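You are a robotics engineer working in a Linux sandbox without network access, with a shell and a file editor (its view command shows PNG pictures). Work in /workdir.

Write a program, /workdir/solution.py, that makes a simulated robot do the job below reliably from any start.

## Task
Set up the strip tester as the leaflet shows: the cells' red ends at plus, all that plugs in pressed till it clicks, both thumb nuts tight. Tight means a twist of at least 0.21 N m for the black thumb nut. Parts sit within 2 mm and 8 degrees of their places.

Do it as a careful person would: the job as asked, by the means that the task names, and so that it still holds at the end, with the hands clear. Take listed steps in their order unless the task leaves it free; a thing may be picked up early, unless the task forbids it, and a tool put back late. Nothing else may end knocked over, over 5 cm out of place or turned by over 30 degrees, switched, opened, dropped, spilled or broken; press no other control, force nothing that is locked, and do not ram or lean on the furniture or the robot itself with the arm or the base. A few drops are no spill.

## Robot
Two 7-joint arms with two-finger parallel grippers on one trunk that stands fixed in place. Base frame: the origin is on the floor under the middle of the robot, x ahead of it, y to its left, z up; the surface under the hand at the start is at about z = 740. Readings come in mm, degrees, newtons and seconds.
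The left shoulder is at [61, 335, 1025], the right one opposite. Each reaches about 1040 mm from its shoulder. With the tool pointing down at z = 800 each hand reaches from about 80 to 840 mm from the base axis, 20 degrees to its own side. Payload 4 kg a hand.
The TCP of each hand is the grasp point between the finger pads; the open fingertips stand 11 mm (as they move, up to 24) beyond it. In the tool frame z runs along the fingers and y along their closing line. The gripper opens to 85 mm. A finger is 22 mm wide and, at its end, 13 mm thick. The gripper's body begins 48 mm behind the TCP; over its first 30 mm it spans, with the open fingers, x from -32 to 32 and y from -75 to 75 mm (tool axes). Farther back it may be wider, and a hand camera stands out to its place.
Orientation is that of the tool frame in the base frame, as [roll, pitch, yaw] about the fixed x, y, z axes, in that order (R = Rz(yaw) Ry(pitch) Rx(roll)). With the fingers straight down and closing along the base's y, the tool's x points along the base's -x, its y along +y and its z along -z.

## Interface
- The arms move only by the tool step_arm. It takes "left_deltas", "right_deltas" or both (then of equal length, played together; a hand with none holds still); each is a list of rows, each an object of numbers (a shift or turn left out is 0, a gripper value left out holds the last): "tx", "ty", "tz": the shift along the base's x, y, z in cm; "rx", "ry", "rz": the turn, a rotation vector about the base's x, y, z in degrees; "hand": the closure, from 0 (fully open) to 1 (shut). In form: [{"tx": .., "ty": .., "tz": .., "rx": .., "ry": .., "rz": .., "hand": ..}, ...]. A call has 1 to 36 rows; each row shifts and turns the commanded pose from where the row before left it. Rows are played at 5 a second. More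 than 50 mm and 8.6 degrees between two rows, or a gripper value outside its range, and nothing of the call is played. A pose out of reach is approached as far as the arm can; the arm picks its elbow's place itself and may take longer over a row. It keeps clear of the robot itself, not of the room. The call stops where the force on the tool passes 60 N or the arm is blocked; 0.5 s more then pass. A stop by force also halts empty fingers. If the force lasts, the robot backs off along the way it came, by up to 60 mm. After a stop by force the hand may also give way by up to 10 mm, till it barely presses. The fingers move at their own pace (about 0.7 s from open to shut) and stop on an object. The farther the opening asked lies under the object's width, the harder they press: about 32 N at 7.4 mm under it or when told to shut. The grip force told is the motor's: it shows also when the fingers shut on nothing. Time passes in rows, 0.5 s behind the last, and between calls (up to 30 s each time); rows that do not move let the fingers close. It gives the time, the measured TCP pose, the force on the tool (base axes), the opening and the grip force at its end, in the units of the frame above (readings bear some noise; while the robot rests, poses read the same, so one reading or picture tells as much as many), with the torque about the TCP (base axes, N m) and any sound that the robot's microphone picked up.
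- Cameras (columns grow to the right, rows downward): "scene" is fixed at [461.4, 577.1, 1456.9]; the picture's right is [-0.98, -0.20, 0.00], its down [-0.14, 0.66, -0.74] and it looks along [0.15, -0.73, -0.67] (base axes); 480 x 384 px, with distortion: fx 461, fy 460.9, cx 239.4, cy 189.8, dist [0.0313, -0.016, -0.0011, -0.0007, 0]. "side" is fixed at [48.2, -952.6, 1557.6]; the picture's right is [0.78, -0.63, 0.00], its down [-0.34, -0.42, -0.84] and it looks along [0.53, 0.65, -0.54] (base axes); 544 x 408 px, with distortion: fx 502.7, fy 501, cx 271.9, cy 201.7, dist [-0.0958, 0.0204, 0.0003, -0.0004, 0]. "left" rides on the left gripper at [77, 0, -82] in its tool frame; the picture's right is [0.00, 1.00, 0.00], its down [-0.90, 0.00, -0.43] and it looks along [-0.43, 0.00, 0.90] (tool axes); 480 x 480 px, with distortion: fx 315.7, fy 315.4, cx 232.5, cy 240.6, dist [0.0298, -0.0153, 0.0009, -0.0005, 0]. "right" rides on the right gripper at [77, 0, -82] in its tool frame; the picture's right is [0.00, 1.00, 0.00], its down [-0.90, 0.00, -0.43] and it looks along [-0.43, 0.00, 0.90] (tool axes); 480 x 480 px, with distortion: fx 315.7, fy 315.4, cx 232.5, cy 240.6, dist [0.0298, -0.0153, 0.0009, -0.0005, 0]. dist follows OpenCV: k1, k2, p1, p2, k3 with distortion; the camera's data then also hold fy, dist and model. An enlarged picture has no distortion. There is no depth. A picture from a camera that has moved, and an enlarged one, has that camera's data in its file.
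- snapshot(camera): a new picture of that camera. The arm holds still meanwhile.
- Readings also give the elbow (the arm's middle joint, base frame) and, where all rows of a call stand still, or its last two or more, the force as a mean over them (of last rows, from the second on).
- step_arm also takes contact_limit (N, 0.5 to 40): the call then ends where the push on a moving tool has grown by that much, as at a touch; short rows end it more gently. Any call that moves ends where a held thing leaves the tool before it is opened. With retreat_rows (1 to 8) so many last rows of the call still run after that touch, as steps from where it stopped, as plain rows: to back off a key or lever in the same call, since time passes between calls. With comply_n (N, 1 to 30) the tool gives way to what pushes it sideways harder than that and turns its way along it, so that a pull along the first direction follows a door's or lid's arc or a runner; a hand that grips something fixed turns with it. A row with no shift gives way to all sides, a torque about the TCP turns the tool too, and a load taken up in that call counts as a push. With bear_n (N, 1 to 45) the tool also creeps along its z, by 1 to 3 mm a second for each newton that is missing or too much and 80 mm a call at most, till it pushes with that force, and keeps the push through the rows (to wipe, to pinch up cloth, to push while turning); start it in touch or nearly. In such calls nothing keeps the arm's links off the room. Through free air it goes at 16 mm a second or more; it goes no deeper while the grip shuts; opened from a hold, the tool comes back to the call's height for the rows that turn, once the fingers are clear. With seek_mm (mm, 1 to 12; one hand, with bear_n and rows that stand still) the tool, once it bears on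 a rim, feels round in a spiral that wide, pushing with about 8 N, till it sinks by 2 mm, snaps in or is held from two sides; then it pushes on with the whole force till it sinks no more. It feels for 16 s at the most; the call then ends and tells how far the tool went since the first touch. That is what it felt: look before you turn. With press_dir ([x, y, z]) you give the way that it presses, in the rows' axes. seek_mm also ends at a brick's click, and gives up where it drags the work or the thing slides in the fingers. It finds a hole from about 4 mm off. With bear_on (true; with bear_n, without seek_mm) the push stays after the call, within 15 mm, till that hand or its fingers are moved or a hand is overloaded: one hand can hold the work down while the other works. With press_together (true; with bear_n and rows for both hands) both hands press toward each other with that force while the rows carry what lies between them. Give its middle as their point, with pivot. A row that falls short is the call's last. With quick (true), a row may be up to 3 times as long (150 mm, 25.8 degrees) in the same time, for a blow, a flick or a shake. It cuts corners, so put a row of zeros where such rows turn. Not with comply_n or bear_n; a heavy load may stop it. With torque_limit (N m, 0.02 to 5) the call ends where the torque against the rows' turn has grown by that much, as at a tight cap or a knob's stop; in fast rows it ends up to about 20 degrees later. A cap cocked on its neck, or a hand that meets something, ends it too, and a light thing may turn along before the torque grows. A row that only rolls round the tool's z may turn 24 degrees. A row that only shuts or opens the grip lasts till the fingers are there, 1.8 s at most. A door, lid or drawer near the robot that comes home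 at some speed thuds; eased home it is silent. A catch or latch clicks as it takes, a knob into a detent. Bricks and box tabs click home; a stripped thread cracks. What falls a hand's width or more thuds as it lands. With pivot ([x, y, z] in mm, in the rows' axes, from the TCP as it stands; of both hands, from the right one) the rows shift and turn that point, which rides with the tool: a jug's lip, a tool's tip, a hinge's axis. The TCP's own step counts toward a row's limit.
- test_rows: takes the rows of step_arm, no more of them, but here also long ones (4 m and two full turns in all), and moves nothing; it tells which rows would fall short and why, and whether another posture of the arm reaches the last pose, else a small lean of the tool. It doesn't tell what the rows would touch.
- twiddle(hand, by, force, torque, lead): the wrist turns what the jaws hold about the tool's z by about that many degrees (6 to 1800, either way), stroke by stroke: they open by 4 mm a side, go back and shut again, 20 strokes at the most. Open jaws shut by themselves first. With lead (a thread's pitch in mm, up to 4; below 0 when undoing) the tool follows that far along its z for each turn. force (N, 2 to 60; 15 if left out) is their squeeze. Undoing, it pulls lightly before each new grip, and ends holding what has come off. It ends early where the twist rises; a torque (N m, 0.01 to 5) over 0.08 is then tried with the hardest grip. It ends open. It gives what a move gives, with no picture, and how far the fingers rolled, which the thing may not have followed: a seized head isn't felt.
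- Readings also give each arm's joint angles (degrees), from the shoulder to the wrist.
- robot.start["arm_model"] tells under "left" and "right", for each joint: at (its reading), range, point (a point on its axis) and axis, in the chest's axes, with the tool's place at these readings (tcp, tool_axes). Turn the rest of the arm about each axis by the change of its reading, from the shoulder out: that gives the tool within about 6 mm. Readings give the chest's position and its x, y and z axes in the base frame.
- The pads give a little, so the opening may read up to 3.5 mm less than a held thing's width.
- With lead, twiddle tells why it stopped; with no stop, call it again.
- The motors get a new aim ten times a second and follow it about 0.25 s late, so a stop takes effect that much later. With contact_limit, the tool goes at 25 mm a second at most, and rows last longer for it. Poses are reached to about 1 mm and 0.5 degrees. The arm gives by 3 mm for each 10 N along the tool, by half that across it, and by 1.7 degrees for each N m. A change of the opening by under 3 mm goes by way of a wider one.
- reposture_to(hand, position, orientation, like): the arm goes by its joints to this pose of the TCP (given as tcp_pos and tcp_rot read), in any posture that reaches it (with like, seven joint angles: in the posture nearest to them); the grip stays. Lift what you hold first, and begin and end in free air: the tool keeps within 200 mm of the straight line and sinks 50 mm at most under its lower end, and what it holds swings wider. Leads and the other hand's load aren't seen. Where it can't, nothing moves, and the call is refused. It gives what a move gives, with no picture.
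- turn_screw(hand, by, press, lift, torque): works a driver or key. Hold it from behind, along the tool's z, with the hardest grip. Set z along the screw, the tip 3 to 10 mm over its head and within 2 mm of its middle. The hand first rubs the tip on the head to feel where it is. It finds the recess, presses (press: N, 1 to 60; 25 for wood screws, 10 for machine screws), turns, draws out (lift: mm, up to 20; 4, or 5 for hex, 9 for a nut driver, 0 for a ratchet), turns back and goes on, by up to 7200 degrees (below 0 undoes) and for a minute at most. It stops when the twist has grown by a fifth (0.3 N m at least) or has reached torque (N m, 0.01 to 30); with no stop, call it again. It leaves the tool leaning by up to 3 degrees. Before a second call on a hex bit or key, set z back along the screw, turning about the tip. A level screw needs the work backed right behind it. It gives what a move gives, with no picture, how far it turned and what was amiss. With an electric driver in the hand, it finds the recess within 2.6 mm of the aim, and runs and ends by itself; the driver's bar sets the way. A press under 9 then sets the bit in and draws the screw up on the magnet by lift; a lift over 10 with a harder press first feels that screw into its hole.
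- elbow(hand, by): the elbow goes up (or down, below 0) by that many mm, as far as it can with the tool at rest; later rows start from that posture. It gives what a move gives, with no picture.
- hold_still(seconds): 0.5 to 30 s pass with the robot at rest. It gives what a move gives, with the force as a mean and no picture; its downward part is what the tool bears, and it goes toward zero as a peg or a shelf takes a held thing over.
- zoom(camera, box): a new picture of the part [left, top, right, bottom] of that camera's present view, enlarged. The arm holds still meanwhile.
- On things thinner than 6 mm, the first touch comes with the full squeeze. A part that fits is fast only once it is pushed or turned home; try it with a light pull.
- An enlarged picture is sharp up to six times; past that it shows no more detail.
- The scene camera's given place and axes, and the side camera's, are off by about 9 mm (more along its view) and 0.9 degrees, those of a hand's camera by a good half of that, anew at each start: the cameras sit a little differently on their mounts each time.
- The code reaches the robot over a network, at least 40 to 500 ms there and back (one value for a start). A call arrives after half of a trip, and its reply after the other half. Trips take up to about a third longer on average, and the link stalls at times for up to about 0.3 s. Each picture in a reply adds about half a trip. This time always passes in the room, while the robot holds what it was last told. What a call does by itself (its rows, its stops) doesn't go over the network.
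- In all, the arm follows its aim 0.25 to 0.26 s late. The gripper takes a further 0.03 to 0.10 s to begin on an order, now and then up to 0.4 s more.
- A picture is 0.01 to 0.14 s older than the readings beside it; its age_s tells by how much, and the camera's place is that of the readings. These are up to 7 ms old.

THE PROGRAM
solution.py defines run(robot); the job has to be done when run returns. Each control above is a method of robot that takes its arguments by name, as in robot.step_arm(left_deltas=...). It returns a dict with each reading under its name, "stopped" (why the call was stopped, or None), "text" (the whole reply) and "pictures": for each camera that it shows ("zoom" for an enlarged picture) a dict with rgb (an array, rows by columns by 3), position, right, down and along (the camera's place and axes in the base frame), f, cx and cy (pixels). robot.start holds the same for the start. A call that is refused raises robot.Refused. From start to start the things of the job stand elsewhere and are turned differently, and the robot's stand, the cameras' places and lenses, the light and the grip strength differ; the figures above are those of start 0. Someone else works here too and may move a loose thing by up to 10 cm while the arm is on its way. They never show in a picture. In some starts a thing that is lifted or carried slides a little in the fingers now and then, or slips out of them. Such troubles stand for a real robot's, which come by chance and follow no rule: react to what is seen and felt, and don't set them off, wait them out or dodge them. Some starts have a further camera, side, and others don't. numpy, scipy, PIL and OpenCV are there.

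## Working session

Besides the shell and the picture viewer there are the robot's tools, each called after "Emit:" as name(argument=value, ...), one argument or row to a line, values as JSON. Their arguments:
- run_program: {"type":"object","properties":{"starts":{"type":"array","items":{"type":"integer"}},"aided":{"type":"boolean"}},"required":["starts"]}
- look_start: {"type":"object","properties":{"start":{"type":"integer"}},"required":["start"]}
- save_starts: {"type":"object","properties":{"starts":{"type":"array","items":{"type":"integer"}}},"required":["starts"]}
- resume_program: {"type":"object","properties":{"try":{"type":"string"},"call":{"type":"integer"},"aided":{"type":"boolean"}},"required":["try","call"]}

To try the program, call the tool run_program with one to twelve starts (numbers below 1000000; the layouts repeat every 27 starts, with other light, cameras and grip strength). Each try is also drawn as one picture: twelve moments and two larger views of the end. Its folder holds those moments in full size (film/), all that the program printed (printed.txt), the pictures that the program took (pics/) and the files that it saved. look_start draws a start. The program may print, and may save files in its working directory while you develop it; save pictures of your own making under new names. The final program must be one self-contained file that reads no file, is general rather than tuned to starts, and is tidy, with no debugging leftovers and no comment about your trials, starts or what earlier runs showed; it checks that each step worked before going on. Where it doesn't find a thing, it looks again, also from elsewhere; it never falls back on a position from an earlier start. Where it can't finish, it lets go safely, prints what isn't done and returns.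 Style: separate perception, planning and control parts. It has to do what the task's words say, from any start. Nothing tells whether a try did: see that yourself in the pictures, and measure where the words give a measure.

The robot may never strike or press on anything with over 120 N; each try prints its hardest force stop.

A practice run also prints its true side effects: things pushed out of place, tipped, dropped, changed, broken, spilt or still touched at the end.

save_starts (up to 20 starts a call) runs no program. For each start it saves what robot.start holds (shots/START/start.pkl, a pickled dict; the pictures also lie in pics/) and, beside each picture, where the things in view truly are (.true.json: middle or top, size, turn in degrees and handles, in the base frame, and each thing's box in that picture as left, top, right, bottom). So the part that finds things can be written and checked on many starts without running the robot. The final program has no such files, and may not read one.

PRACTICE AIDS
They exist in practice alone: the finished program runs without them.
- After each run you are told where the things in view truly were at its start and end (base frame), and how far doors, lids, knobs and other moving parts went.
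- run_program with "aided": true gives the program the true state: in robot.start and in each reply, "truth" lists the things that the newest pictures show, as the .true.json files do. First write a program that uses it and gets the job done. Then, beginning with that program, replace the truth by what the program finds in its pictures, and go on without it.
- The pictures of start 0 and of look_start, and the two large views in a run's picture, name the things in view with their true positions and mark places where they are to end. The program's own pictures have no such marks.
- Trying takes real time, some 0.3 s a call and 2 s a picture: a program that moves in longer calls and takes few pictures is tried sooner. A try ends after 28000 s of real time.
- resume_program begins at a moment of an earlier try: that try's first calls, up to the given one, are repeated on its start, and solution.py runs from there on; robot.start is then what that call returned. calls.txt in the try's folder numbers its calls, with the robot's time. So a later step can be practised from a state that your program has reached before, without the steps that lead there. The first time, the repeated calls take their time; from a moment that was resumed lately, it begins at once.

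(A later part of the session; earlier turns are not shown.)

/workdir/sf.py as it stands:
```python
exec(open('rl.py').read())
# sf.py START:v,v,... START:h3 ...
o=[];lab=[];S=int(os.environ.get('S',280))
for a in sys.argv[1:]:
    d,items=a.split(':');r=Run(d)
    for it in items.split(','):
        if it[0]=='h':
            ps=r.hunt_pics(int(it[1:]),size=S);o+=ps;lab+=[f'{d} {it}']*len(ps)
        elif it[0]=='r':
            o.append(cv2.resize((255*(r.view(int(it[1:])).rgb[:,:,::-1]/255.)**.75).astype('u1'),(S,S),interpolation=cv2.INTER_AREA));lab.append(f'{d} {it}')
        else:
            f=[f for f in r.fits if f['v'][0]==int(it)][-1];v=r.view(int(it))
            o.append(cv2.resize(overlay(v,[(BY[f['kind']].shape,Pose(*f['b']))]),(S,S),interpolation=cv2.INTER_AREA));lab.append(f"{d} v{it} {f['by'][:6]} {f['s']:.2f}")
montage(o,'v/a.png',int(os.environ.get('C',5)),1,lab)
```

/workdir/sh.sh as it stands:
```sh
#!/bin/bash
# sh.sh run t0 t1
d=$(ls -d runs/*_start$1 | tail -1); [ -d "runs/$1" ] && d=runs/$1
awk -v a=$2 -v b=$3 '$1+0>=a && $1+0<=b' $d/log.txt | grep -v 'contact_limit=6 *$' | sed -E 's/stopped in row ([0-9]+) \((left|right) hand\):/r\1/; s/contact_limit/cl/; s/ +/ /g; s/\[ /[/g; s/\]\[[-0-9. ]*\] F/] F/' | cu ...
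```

```bash
cd /workdir && export OMP_NUM_THREADS=1 OPENBLAS_NUM_THREADS=1 && S=380 C=4 python3 sf.py 285:r65,r66,r68,r71,r86,r104,r108,r149; ./sh.sh 285 902 940 220; ./sh.sh 285 1087 1120 220; ./sh.sh 285 1247 1291 220
```

```text
 902.7 . travel L 5 [680.7 144.1 888.9] y90 l[0 4] e [-0.4 0.1 -0.9] 0.2 F [0.0 0.4 -1.0] T [4 0 -2] w31.9/0 sw18 12,57,-18,46,19,81,64 
 902.7 ~ sight cell v65 s0.98 c1.00 [0.0 -0.3 0.0][0.0 0.0 0.0]
 902.7 plan#15 20.0s
 902.7 TAKE <move 17.6 L <cell [574.7 -49.5 746.6] t3 h-6 s0.50> pick [575.8 -46.5 769.2] y69 l[0 0] w52 to None STAGE>
 927.0 . travel L 7 [575.7 -46.0 854.5] y69 l[0 0] e [-0.1 0.5 0.3] 0.3 F [-0.3 0.5 -0.2] T [1 -5 3] w58.0/0 sw21 27,56,-23,55,20,72,64 
 927.0 ~ sight cell v66 s0.86 c1.00 [0.2 -0.6 0.0][0.0 -0.0 0.1]
 929.5 . travel L 4 [576.7 -46.5 809.8] y69 l[0 0] e [0.6 0.6 0.1] 0.2 F [0.1 0.2 0.9] T [-2 0 1] w58.0/0 sw21 27,59,-22,57,21,67,63 
 932.1 . slide L 9 [576.7 -47.0 768.8] y69 l[0 0] e [0.6 0.1 -0.4] 0.2 F [-0.2 0.1 -0.1] T [2 1 0] w58.0/0 sw21 cl=5 
 934.0 . take L 1 [577.3 -47.7 771.4] y69 l[0 0] e [1.0 -0.7 2.4] 0.2 F [-0.4 -0.8 3.0] T [-1 -5 1] w49.2/39 sw20 
 935.5 . slide L 3 [576.7 -48.2 777.9] y69 l[0 0] e [-0.0 -0.9 2.3] 0.1 F [0.8 0.2 4.3] T [-5 2 1] w0.1/26 sw20 cl=12 STOP:r3 TOUCH
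 936.7 . still_holds L 2 [576.6 -47.9 777.9] y69 l[0 0] e [0.0 0.3 1.3] 0.2 F [0.8 -1.1 4.9] T [-6 5 -1] w0.1/30 sw20 
 938.1 . slide L 4 [575.5 -45.9 781.0] y69 l[0 0] e [-1.0 2.1 -25.5] 0.3 F [0.2 0.2 0.4] T [1 1 -2] w0.1/32 sw21 STOP:r3 the held thing left the tool; the commanded pose is now the measured one
 938.1 SEARCH cell [575.5 -45.9 756.6]
 938.1 SCAN [575.5 -45.9 760.0]
1087.3 . travel L 3 [607.5 224.0 952.7] y160 l[6 -10] e [0.0 -1.0 0.2] 0.1 F [0.0 0.3 0.5] T [-4 1 1] w85.1/0 sw21 -13,37,-33,79,12,60,2 
1087.3 hunt#3 v86+4 r12 10s <cell [627.4 186.3 748.4] t42 h-111 s0.87>
1087.3 examine -> True
1087.3 AUDIT
1087.3 plan#18 6.8s
1087.3 TAKE <move 10.0 L <cell [627.4 186.3 748.4] t42 h-111 s0.87> pick [621.5 184.5 771.4] y71 l[14 4] w14 to [681.2 215.4 784.0] fit>
1109.4 . travel L 15 [605.9 180.0 855.2] y70 l[14 4] e [-0.7 0.2 0.8] 0.2 F [-0.4 -0.5 -0.4] T [0 -1 2] w19.8/0 sw27 -2,44,-38,91,49,50,53 
1109.4 ~ sight cell v90 s0.80 c0.88 [0.1 -0.2 0.0][-0.0 0.0 -0.2]
1112.1 . travel L 4 [613.5 187.0 806.0] y71 l[14 4] e [-1.2 0.1 -0.0] 0.2 F [0.9 -0.3 -0.5] T [1 1 -2] w19.8/0 sw27 -1,49,-34,92,53,45,50 
1115.2 . slide L 8 [621.7 184.1 771.7] y70 l[14 4] e [0.1 -0.2 0.3] 0.3 F [-2.0 -1.9 -0.2] T [-1 5 -1] w19.8/0 sw25 cl=5 
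1116.7 . take L 1 [624.0 183.9 777.6] y71 l[15 4] e [2.4 -0.3 6.1] 0.9 F [-0.6 -1.0 0.1] T [0 0 -3] w0.0/32 sw25 STOP:r1 the held thing left the tool; the commanded pose is now the measured one
1119.0 . release L 6 [614.0 186.7 805.8] y71 l[15 4] e [-0.2 -0.2 -0.2] 0.0 F [0.0 0.0 -0.2] T [1 1 0] w19.9/0 sw25 
1119.0 SEARCH cell [627.5 186.1 748.4]
1119.0 SCAN [627.5 186.1 760.0]
1247.5 . travel L 12 [642.6 118.0 950.2] y-120 l[0 12] e [-0.6 0.6 -0.7] 0.1 F [-0.2 0.5 -0.1] T [-1 -3 -1] w84.7/0 sw1 26,52,4,44,8,89,-84 
1247.5 hunt#7 v104+4 r12 10s <cell [642.5 161.2 747.0] t60 h-90 s0.85>
1247.5 examine -> True
1247.5 AUDIT
1247.5 plan#20 17.9s
1247.5 TAKE <move 15.5 L <cell [642.5 161.2 747.0] t60 h-90 s0.85> pick [633.5 161.2 770.9] y180 l[0 0] w50 to None STAGE>
1280.1 . travel L 11 [633.4 162.2 855.4] y180 l[0 0] e [-0.1 1.0 -0.5] 0.2 F [0.2 0.4 -0.3] T [4 0 3] w67.8/0 sw11 10,50,-14,67,12,65,-23 
1280.1 ~ sight cell v108 s0.26 c0.00 [0.0 0.3 -0.0][0.0 -0.0 -0.2]
1282.6 . travel L 4 [633.7 161.1 799.8] y180 l[0 0] e [0.2 -0.1 -0.5] 0.1 F [0.2 0.4 -0.3] T [1 -2 -2] w67.8/0 sw11 10,54,-13,70,12,58,-24 
1284.7 . slide L 6 [633.2 161.7 770.1] y180 l[0 0] e [-0.3 0.5 -0.8] 0.1 F [0.2 -0.2 0.7] T [5 2 1] w67.8/0 sw12 cl=5 
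1286.7 . take L 1 [633.3 161.1 773.7] y180 l[0 0] e [-0.1 -0.3 3.1] 0.4 F [-2.1 -0.4 4.6] T [-12 -2 6] w48.0/40 sw11 
1288.1 . slide L 3 [634.1 161.0 777.6] y180 l[0 0] e [0.6 -0.3 0.3] 0.3 F [0.5 0.0 3.5] T [2 -1 -2] w0.0/19 sw12 cl=12 STOP:r3 TOUCH
1289.2 . still_holds L 2 [634.1 161.0 777.6] y180 l[0 0] e [0.1 0.0 1.0] 0.0 F [-0.1 0.3 3.7] T [5 -3 0] w0.0/30 sw12 
1290.6 . slide L 4 [632.9 160.8 785.5] y180 l[0 0] e [-1.2 -0.2 -21.0] 0.1 F [1.2 -0.5 1.2] T [-3 4 1] w0.0/30 sw12 STOP:r3 the held thing left the tool; the commanded pose is now the measured one
1290.6 SEARCH cell [633.0 160.8 761.1]
1290.6 SCAN [633.0 160.8 760.0]
```

View /workdir/v/a.png

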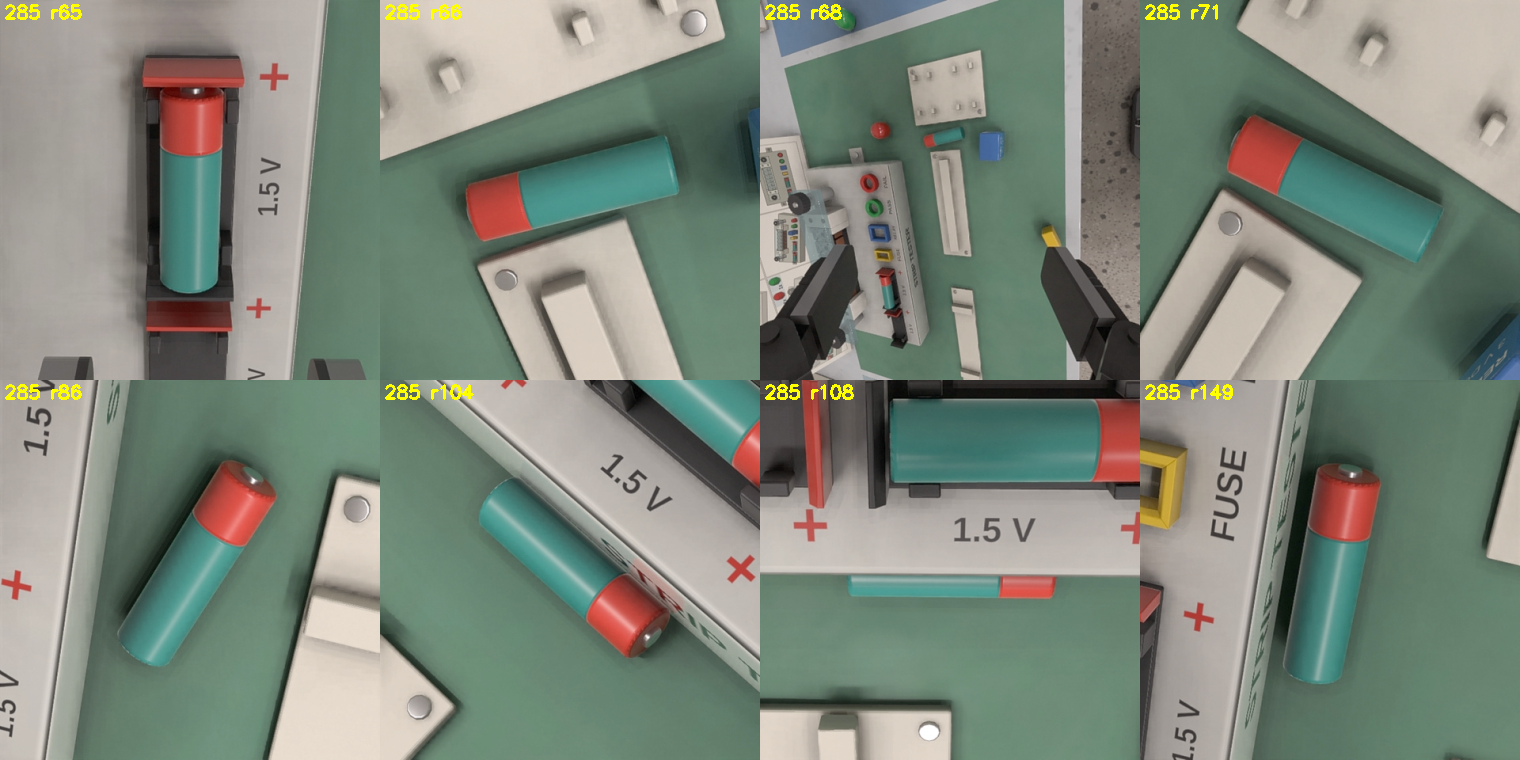

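```bash
cd /workdir && wc -l src/* && cp -r src src_old9 && cat src/p0_head* src/p1_geometry* src/p2_hand*
```

```text
    11 src/p0_head.py
   491 src/p10_job.py
   223 src/p1_geometry.py
   208 src/p2_hand.py
   190 src/p3_kit.py
   186 src/p4_vision.py
   105 src/p5_tester.py
   255 src/p6_parts.py
   192 src/p6b_hunt.py
   130 src/p7_bench.py
   299 src/p8_plan.py
   170 src/p8b_route.py
   110 src/p9_rig.py
    86 src/x_debug.py
    18 src/x_drop.py
    40 src/x_e1.py
    89 src/x_lib.py
     1 src/x_model.py
    18 src/x_pop.py
    35 src/x_survey.py
    17 src/x_t1.py
  2874 total
import collections
import contextlib
import functools
import itertools

import cv2
import numpy as np
from scipy.spatial import ConvexHull, cKDTree
from scipy.spatial.transform import Rotation


# ======================================================================================
# Geometry
# ======================================================================================

UP = np.array([0.0, 0.0, 1.0])


def unit(v):
    v = np.asarray(v, float)
    return v / np.maximum(np.linalg.norm(v, axis=-1, keepdims=True), 1e-12)


def turn(vector):
    """Rotation matrix of a rotation vector in degrees."""
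    return cv2.Rodrigues(np.radians(np.asarray(vector, float)).reshape(3, 1))[0]


def turn_vector(matrix):
    """Rotation vector, in degrees, of a rotation matrix."""
    return Rotation.from_matrix(matrix).as_rotvec(degrees=True)


def about_z(degrees):
    return turn([0, 0, degrees])


def turn_between(a, b):
    """The shortest rotation that takes direction a to direction b."""
    axis = np.cross(a, b)
    angle = np.degrees(np.arctan2(np.linalg.norm(axis), np.dot(a, b)))
    if np.linalg.norm(axis) < 1e-9:
        axis = np.cross(a, np.eye(3)[np.argmin(np.abs(a))])
    return turn(unit(axis) * angle)


def angle_between(a, b):
    return np.degrees(np.arccos(np.clip((unit(a) * unit(b)).sum(-1), -1, 1)))


def wrap(degrees):
    return (degrees + 180.0) % 360.0 - 180.0


def spread_out(points, count):
    """So many of the points, chosen to lie far apart."""
    chosen, distance = [], np.linalg.norm(points - points.mean(0), axis=1) + 1e6
    for _ in range(count):
        chosen.append(points[distance.argmax()])
        distance = np.minimum(distance, np.linalg.norm(points - chosen[-1], axis=1))
    return np.array(chosen)


class Pose:
    """A rigid placement, or an array of them: position p and rotation matrix R."""

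    def __init__(self, p=(0, 0, 0), R=None):
        self.p = np.array(p, float)
        self.R = np.eye(3) if R is None else np.array(R, float)

    @staticmethod
    def stack(poses):
        return Pose([pose.p for pose in poses], [pose.R for pose in poses])

    def __getitem__(self, index):
        return Pose(self.p[index], self.R[index])

    def __matmul__(self, other):
        return Pose(self.p + (self.R @ other.p[..., None])[..., 0], self.R @ other.R)

    def inverse(self):
        back = np.swapaxes(self.R, -1, -2)
        return Pose(-(back @ self.p[..., None])[..., 0], back)

    def apply(self, points):
        turned = np.asarray(points, float) @ np.swapaxes(self.R, -1, -2)
        return turned + (self.p[:, None] if self.p.ndim > 1 and turned.ndim > 2 else self.p)

    def measure(self, points, function):
        """For an array of poses, a function of the points as each of them places them; in batches, to spare memory."""
        size = 60000 // len(points) + 1
        return np.concatenate([function(self[first:first + size].apply(points[None])) for first in range(0, len(self.p), size)] or [[]])

    def local(self, points):
        return (np.asarray(points, float) - self.p) @ self.R

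    def shifted(self, by):
        return Pose(self.p + by, self.R)

    def raised(self, by):
        return Pose(self.p + by * UP, self.R)

    def nudged(self, step):
        """Shifted by step[:3] and turned about its own origin by step[3:], in outer axes."""
        return Pose(self.p + step[:3], turn(step[3:6]) @ self.R)

    def swung(self, rotation, point):
        """Turned by a rotation matrix about a point."""
        return Pose(point + (rotation @ (self.p - point)[..., None])[..., 0], rotation @ self.R)

    def gap(self, other):
        """Distance and angle to another pose."""
        return np.linalg.norm(self.p - other.p), np.linalg.norm(turn_vector(self.R @ other.R.T))

    @property
    def heading(self):
        return np.degrees(np.arctan2(self.R[1, 0], self.R[0, 0]))

    @property
    def tilt(self):
        return angle_between(self.R[..., 2], UP)


class Solid:
    """A convex body, given by its corners."""

    def __init__(self, corners):
        self.corners = np.asarray(corners, float)
        hull = ConvexHull(self.corners)
        planes, face_of = np.unique(np.round(hull.equations, 4) + 0.0, axis=0, return_inverse=True)
        self.normals, self.offsets = planes[:, :3], planes[:, 3]
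        self.edges = []
        for i, (triangle, around) in enumerate(zip(hull.simplices, hull.neighbors)):
            for k, j in enumerate(around):
                if i < j and self.normals[face_of[i]] @ self.normals[face_of[j]] < 0.9999:
                    a, b = self.corners[np.delete(triangle, k)]
                    self.edges.append((a, b, self.normals[face_of[i]], self.normals[face_of[j]]))
        self.centre = (self.corners.min(0) + self.corners.max(0)) / 2
        self.radius = np.linalg.norm(self.corners - self.centre, axis=1).max()

    def distance(self, points):
        """Lower bound of the distance of points to the body; negative inside."""
        return (points @ self.normals.T + self.offsets).max(-1)

    def top(self, pose, x, y):
        """Height of the body's upper surface over the places x, y, when it has this pose; 0 beside it."""
        normals = self.normals @ pose.R.T
        room = pose.p @ normals.T - self.offsets - x[..., None] * normals[:, 0] - y[..., None] * normals[:, 1]
        rising = normals[:, 2] > 0
        heights = (room + 0.4 * np.hypot(*normals[:, :2].T)) / np.where(rising, normals[:, 2] + 1e-9, normals[:, 2] - 1e-9)
        top = heights[..., rising].min(-1)
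        return np.where(top >= heights[..., ~rising].max(-1), top, 0.0)

    def hides(self, eye, points, grow=0.0):
        """Whether the lines of sight from eye to points pass through the body."""
        at_eye = self.normals @ eye + self.offsets - grow
        slope = (points - eye) @ self.normals.T
        with np.errstate(divide="ignore", invalid="ignore"):
            crossing = -at_eye / slope
        enter = np.where(slope < 0, crossing, 0.0).max(1)
        leave = np.where(slope > 0, crossing, 1.0).min(1)
        return np.maximum(enter, 0.0) < np.minimum(leave, 1.0)


def box(x, y, z, at=(0, 0)):
    """A box over the ranges x, y, z; a single number is a width about zero."""
    spans = [(-s / 2, s / 2) if np.isscalar(s) else s for s in (x, y, z)]
    return Solid(np.array(list(itertools.product(*spans))) + [*at, 0])


def lathe(profile, at=(0, 0), sides=32):
    """A body of revolution about an upright axis, from (radius, height) pairs."""
    angles = np.arange(sides) * 2 * np.pi / sides
    return Solid([(at[0] + r * np.cos(a), at[1] + r * np.sin(a), z) for r, z in profile for a in angles])


def cylinder(radius, z, at=(0, 0), sides=32):
    return lathe([(radius, z[0]), (radius, z[1])], at, sides)


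def circle(radius, z, at=(0, 0), facing=1.0, sides=24):
    """A round mark on a level face, as a list of edges."""
    angles = np.arange(sides + 1) * 2 * np.pi / sides
    reach = radius / np.cos(np.pi / sides)
    return outline([(at[0] + reach * np.cos(a), at[1] + reach * np.sin(a), z) for a in angles], facing)


def oblong(x, y, z, at):
    """A rectangular mark on a level face, as a list of edges."""
    return outline([(at[0] + a * x / 2, at[1] + b * y / 2, z) for a, b in ((-1, -1), (1, -1), (1, 1), (-1, 1), (-1, -1))])


def outline(points, facing=1.0):
    """A line drawn on a level face, as a list of edges."""
    points = np.asarray(points, float)
    return [(a, b, facing * UP, facing * UP) for a, b in zip(points[:-1], points[1:])]


class Shape:
    """Solids and surface marks, with sample points along all of their edges."""

    def __init__(self, solids, marks=(), spacing=1.5, creases=True):
        self.solids = list(solids)
        self.corners = np.vstack([s.corners for s in self.solids])
        self.centre = (self.corners.min(0) + self.corners.max(0)) / 2
        self.radius = np.linalg.norm(self.corners - self.centre, axis=1).max()
        rows = []
        for owner, edges in [*enumerate(s.edges for s in self.solids), (-1, marks)]:
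            for a, b, one, other in edges:
                count = max(1, int(round(np.linalg.norm(b - a) / spacing)))
                inner = owner < 0 or (creases and one @ other < 0.8)
                for t in (np.arange(count) + 0.5) / count:
                    rows.append([*(a + t * (b - a)), *unit(b - a), *one, *other, inner, owner])
        rows = np.array(rows)
        for k, solid in enumerate(self.solids):
            lifted = rows[:, :3] + 0.05 * UP
            rows = rows[(rows[:, 13] == k) | (rows[:, 13] < 0) | (solid.distance(lifted) > 0.01)]
        self.points, self.tangents, self.one, self.other = (rows[:, k:k + 3] for k in (0, 3, 6, 9))
        self.inner, self.owner = rows[:, 12] > 0, rows[:, 13].astype(int)

    def distance(self, points):
        return np.min([s.distance(points) for s in self.solids], axis=0)

    def hides(self, eye, points, grow=0.0):
        return np.any([s.hides(eye, points, grow) for s in self.solids], axis=0)

    def visible_edges(self, eye):
        """Indices of the edge samples that an eye sees, and which of them lie on the outline."""
        sight = unit(eye - self.points)
        one, other = (self.one * sight).sum(1), (self.other * sight).sum(1)
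        rim = one * other < 0
        seen = np.flatnonzero(rim | (self.inner & (np.minimum(one, other) > 0.15)))
        seen = seen[~self.hides(eye, self.points[seen], -0.1)]
        return seen, rim[seen]
# ======================================================================================
# The robot's hand and arms
# ======================================================================================

TOOL_DOWN = np.diag([-1.0, 1.0, -1.0])
CAMERA_MOUNT = Pose([77.0, 0.0, -81.5], about_z(90) @ turn([-25.44, 0, 0]))
PICTURE_SIZE = 480
FULL_OPENING = 85.0
PAD_HALF_WIDTH = 11.0


def fingertip(opening):
    """How far the fingertips stand beyond the TCP at this opening."""
    return np.sqrt(57.1 ** 2 - (opening / 2 - 4.9) ** 2) - 32.5


# Boxes in the tool frame, as ranges of x, y and z, that enclose the gripper's body, the wrist and the camera.
HAND_BOXES = [((-32, 32), (-40, 40), (-80, -49)), ((-38, 38), (-44, 44), (-150, -80)), ((-46, 46), (-46, 46), (-350, -135)),
              ((62, 100), (-15, 15), (-135, -78)), ((-54, 78), (-47, 47), (-168, -135)), ((-54, 62), (-40, 40), (-135, -82))]


def finger_boxes(opening, held=None):
    """Boxes that enclose the fingers. With held, they cover all positions between that width and the opening."""
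    inner, outer = (opening if held is None else held) / 2, opening / 2
    tip, back, knuckle = fingertip(2 * inner), fingertip(opening), outer + 33
    finger = [((-11, 11), (inner, outer + 7.5), (back - 38, tip)),
              ((-8, 8), (inner, outer + 13), (back - 38, tip - 3)),
              ((-14, 14), (inner, outer + 18), (back - 58, tip - 35)),
              ((-11, 11), (inner, knuckle), (back - 62, tip - 41)),
              ((-20, 20), (inner, outer + 16), (-90, tip - 41)),
              ((-14, 14), (30, (2 * knuckle + 70) / 3), (-70, tip - 52)),
              ((-14, 14), (30, (knuckle + 140) / 3), (-80, tip - 66)),
              ((-14, 14), (30, 70), (-100, tip - 80))]
    return finger + [(x, (-y[1], -y[0]), z) for x, y, z in finger]


@functools.lru_cache(maxsize=None)
def hand_points(opening, held=None):
    """Points on the hand's surface in the tool frame, and how much room each needs round it to cover the gaps."""
    boxes = np.array(HAND_BOXES + finger_boxes(opening, held), float)
    centres, halves = boxes.mean(2), np.ptp(boxes, axis=2) / 2
    points, pads = [], []
    for centre, half in zip(centres, halves):
        spacing = 3.7 if centre[2] + half[2] > 0 else 12.0 if centre[2] > -110 else 20.0
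        grid = np.array(list(itertools.product(*[np.linspace(-1, 1, int(2 * h / spacing) + 2) for h in half])))
        skin = centre + half * grid[np.abs(grid).max(1) == 1]
        skin = skin[~(np.abs(skin[:, None] - centres) < halves - 0.1).all(2).any(1)]
        points.append(skin)
        pads.append(np.full(len(skin), 0.0 if spacing < 4 else spacing / 2))
    return np.vstack(points), np.concatenate(pads)


def tool_axes(yaw, lean=(0.0, 0.0)):
    """Tool orientation from a yaw and from the degrees that the fingers lean toward +x and +y."""
    return turn([lean[1], -lean[0], 0]) @ about_z(yaw) @ TOOL_DOWN


def yaw_and_lean(R):
    lean = unit(R[:2, 2]) * angle_between(R[:, 2], -UP)
    return Pose(R=turn([lean[1], -lean[0], 0]).T @ R @ TOOL_DOWN).heading, lean


def in_rows(path, stride=46.0, swing=8.2):
    """The poses after the first, with more put between them where one row would be too long."""
    poses = []
    for a, b in zip(path, path[1:]):
        step = np.r_[b.p - a.p, turn_vector(b.R @ a.R.T)]
        count = int(max(np.linalg.norm(step[:3]) / stride, np.linalg.norm(step[3:]) / swing)) + 1
        poses += [a.nudged(step * k / count) for k in range(1, count + 1)]
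    return poses


class Arm:
    """What one arm can reach, and its latest readings. shunned lists tool poses at which it has failed."""

    LONGEST, SHORTEST = 727.0, 275.0
    HOME_JOINTS = [-23, 14, 0, 100, 0, 70, 133]

    def __init__(self, name, start):
        self.name = name
        self.side = 1.0 if name == "left" else -1.0
        model = start["arm_model"][name]
        joints = np.array(model["point"])
        self.shoulder = joints[1] + start["chest position"]
        self.upper = np.linalg.norm(joints[3] - joints[1])
        self.fore = np.linalg.norm(joints[5] - joints[3])
        self.hand = np.linalg.norm(model["tcp"] - joints[5])
        self.camera_offset = np.zeros(3)
        self.camera = CAMERA_MOUNT
        lens = start["pictures"][name]
        self.focal, self.principal = lens["f"], np.array([lens["cx"], lens["cy"]])
        self.white = None
        self.shunned = []
        self.home = Pose([380, self.side * 470, 1030], tool_axes(self.side * 70))
        self.read(start)
        self.aim = self.pose

    def read(self, reply):
        def value(key):
            return np.array(reply[f"{self.name}_{key}"], float)

        self.pose = Pose(value("tcp_pos"), Rotation.from_euler("xyz", value("tcp_rot"), degrees=True).as_matrix())
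        self.opening = float(value("gripper_width"))
        self.squeeze = float(value("grip_force"))
        self.force, self.torque = value("contact_force"), value("wrist_torque")
        self.joints, self.elbow = value("joint angles"), value("elbow")

    @property
    def give(self):
        """How far the force on the tool has pushed it from where it is told to be."""
        return 0.15 * (self.force + self.pose.R[:, 2] * (self.force @ self.pose.R[:, 2]))

    def settle(self, aim):
        """Update where the tool is told to be, from the last row's pose if the rows ran to their end."""
        felt = self.pose.shifted(-self.give * (np.linalg.norm(self.force) > 3))
        if aim is None or np.linalg.norm(aim.p - felt.p) > 3 or np.linalg.norm(turn_vector(aim.R @ felt.R.T)) > 1.5:
            self.aim = felt
        else:
            self.aim = aim.nudged(0.4 * np.r_[felt.p - aim.p, turn_vector(felt.R @ aim.R.T)])

    @property
    def swivel(self):
        """Degrees that the elbow stands turned away from its highest place."""
        along = unit(self.wrist(self.pose))
        elbow = self.elbow - self.shoulder
        return angle_between(elbow - (elbow @ along) * along, UP - along[2] * along)

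    def wrist(self, pose):
        """The wrist's place, seen from the shoulder."""
        return pose.p - self.hand * pose.R[..., 2] - self.shoulder

    @property
    def twisted(self):
        """Whether the wrist has flipped over or the elbow has sunk, so that plans for the usual posture don't hold."""
        return self.joints[5] < 0 or self.swivel > 70

    def posture(self, pose):
        """At tool poses, with the elbow up: shoulder-to-wrist distance, wrist bend and wrist roll.

        Also gives the part of the bend that lies in the arm's plane; the wrist flips over where that passes zero.
        """
        line = self.wrist(pose)
        stretch = np.linalg.norm(line, axis=-1, keepdims=True)
        along = line / stretch
        above = unit(UP - along[..., 2:] * along)
        cosine = np.clip((self.fore ** 2 + stretch ** 2 - self.upper ** 2) / (2 * self.fore * stretch), -1, 1)
        sine = np.sqrt(1 - cosine ** 2)
        x, y, z = np.einsum("...i,...ij->j...", along * cosine - above * sine, pose.R)
        inward = -((along * sine + above * cosine) * pose.R[..., 2]).sum(-1)
        return stretch[..., 0], *np.degrees([np.arccos(np.clip(z, -1, 1)), -self.side * np.arctan2(y, x), np.arctan2(inward, z)])

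    def strain(self, pose):
        """How awkward tool poses are for this arm: 0 is easy, infinity is out of reach."""
        stretch, bend, roll, crook = self.posture(pose)
        across = -self.side * (self.wrist(pose) + self.shoulder)[..., 1]
        possible = ((self.SHORTEST < stretch) & (stretch < self.LONGEST + 3) & (3 < crook) & (bend < 110)
                    & (np.abs(roll) < 165) & (across < 260))
        excess = [(stretch - 700) / 22, (340 - stretch) / 50, (28 - crook) / 10, (bend - 100) / 10,
                  (np.abs(roll) - 125) / 30, (across - 80) / 100]
        dislike = sum(np.clip(9 - np.linalg.norm(pose.p - other.p, axis=-1) / 20
                              - 12 * np.linalg.norm(pose.R - other.R, axis=(-2, -1)), 0, 6) for other in self.shunned)
        return np.where(possible, np.sum(np.maximum(excess, 0) ** 2, axis=0) + dislike, np.inf)

    def eased(self, pose, pivot):
        """Tool poses, tipped about a level axis through a point as far as is needed to reach them, and by how much."""
        tipped = 0.0
        for _ in range(3):
            line = self.wrist(pose)
            axis = unit(np.cross(line, UP))
            gain = -(np.cross(axis, line + self.shoulder - pivot) * unit(line)).sum(-1)
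            angle = np.degrees(np.maximum(np.linalg.norm(line, axis=-1) - (self.LONGEST - 3), 0) / np.maximum(gain, 100))
            pose = pose.swung(Rotation.from_rotvec(axis * angle[..., None], degrees=True).as_matrix(), pivot)
            tipped = tipped + angle
        return pose, tipped

    def drawn_in(self, pose):
        """The pose, moved level toward the shoulder as far as is needed to reach it."""
        line = self.wrist(pose)
        room = np.sqrt(max((self.LONGEST + 2) ** 2 - line[2] ** 2, 0.0))
        return pose.shifted(-unit(line * [1, 1, 0]) * max(np.linalg.norm(line[:2]) - room, 0.0))

    def glide(self, start, goal, roll):
        """Poses from start to goal, turning the way round that the wrist's range allows.

        roll is the wrist's roll at the start. Also gives the roll at the goal.
        """
        (yaw0, lean0), (yaw1, lean1) = yaw_and_lean(start.R), yaw_and_lean(goal.R)

        def between(swing, shares):
            return [Pose(start.p + t * (goal.p - start.p), tool_axes(yaw0 + t * swing, lean0 + t * (lean1 - lean0)))
                    for t in shares]

        swing = wrap(yaw1 - yaw0)
        rolls = self.posture(Pose.stack(between(swing, np.linspace(0, 1, 9))))[2]
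        end = roll + wrap(rolls[0] - roll) + wrap(np.diff(rolls)).sum()
        swing -= self.side * 360 * round((rolls[-1] - end) / 360)
        turning = abs(swing) + np.linalg.norm(lean1 - lean0)
        count = int(max(np.linalg.norm(goal.p - start.p) / 42, turning / 8)) + 1
        return between(swing, np.arange(1, count + 1) / count), rolls[-1]

    def legs(self, corners):
        """The ways from where the tool is to each corner in turn, kept within reach."""
        legs, start, roll = [], self.aim, self.joints[6]
        for corner in corners:
            poses, roll = self.glide(start, corner, roll)
            legs.append([start, *map(self.drawn_in, poses)])
            start = legs[-1][-1]
        return legs
```

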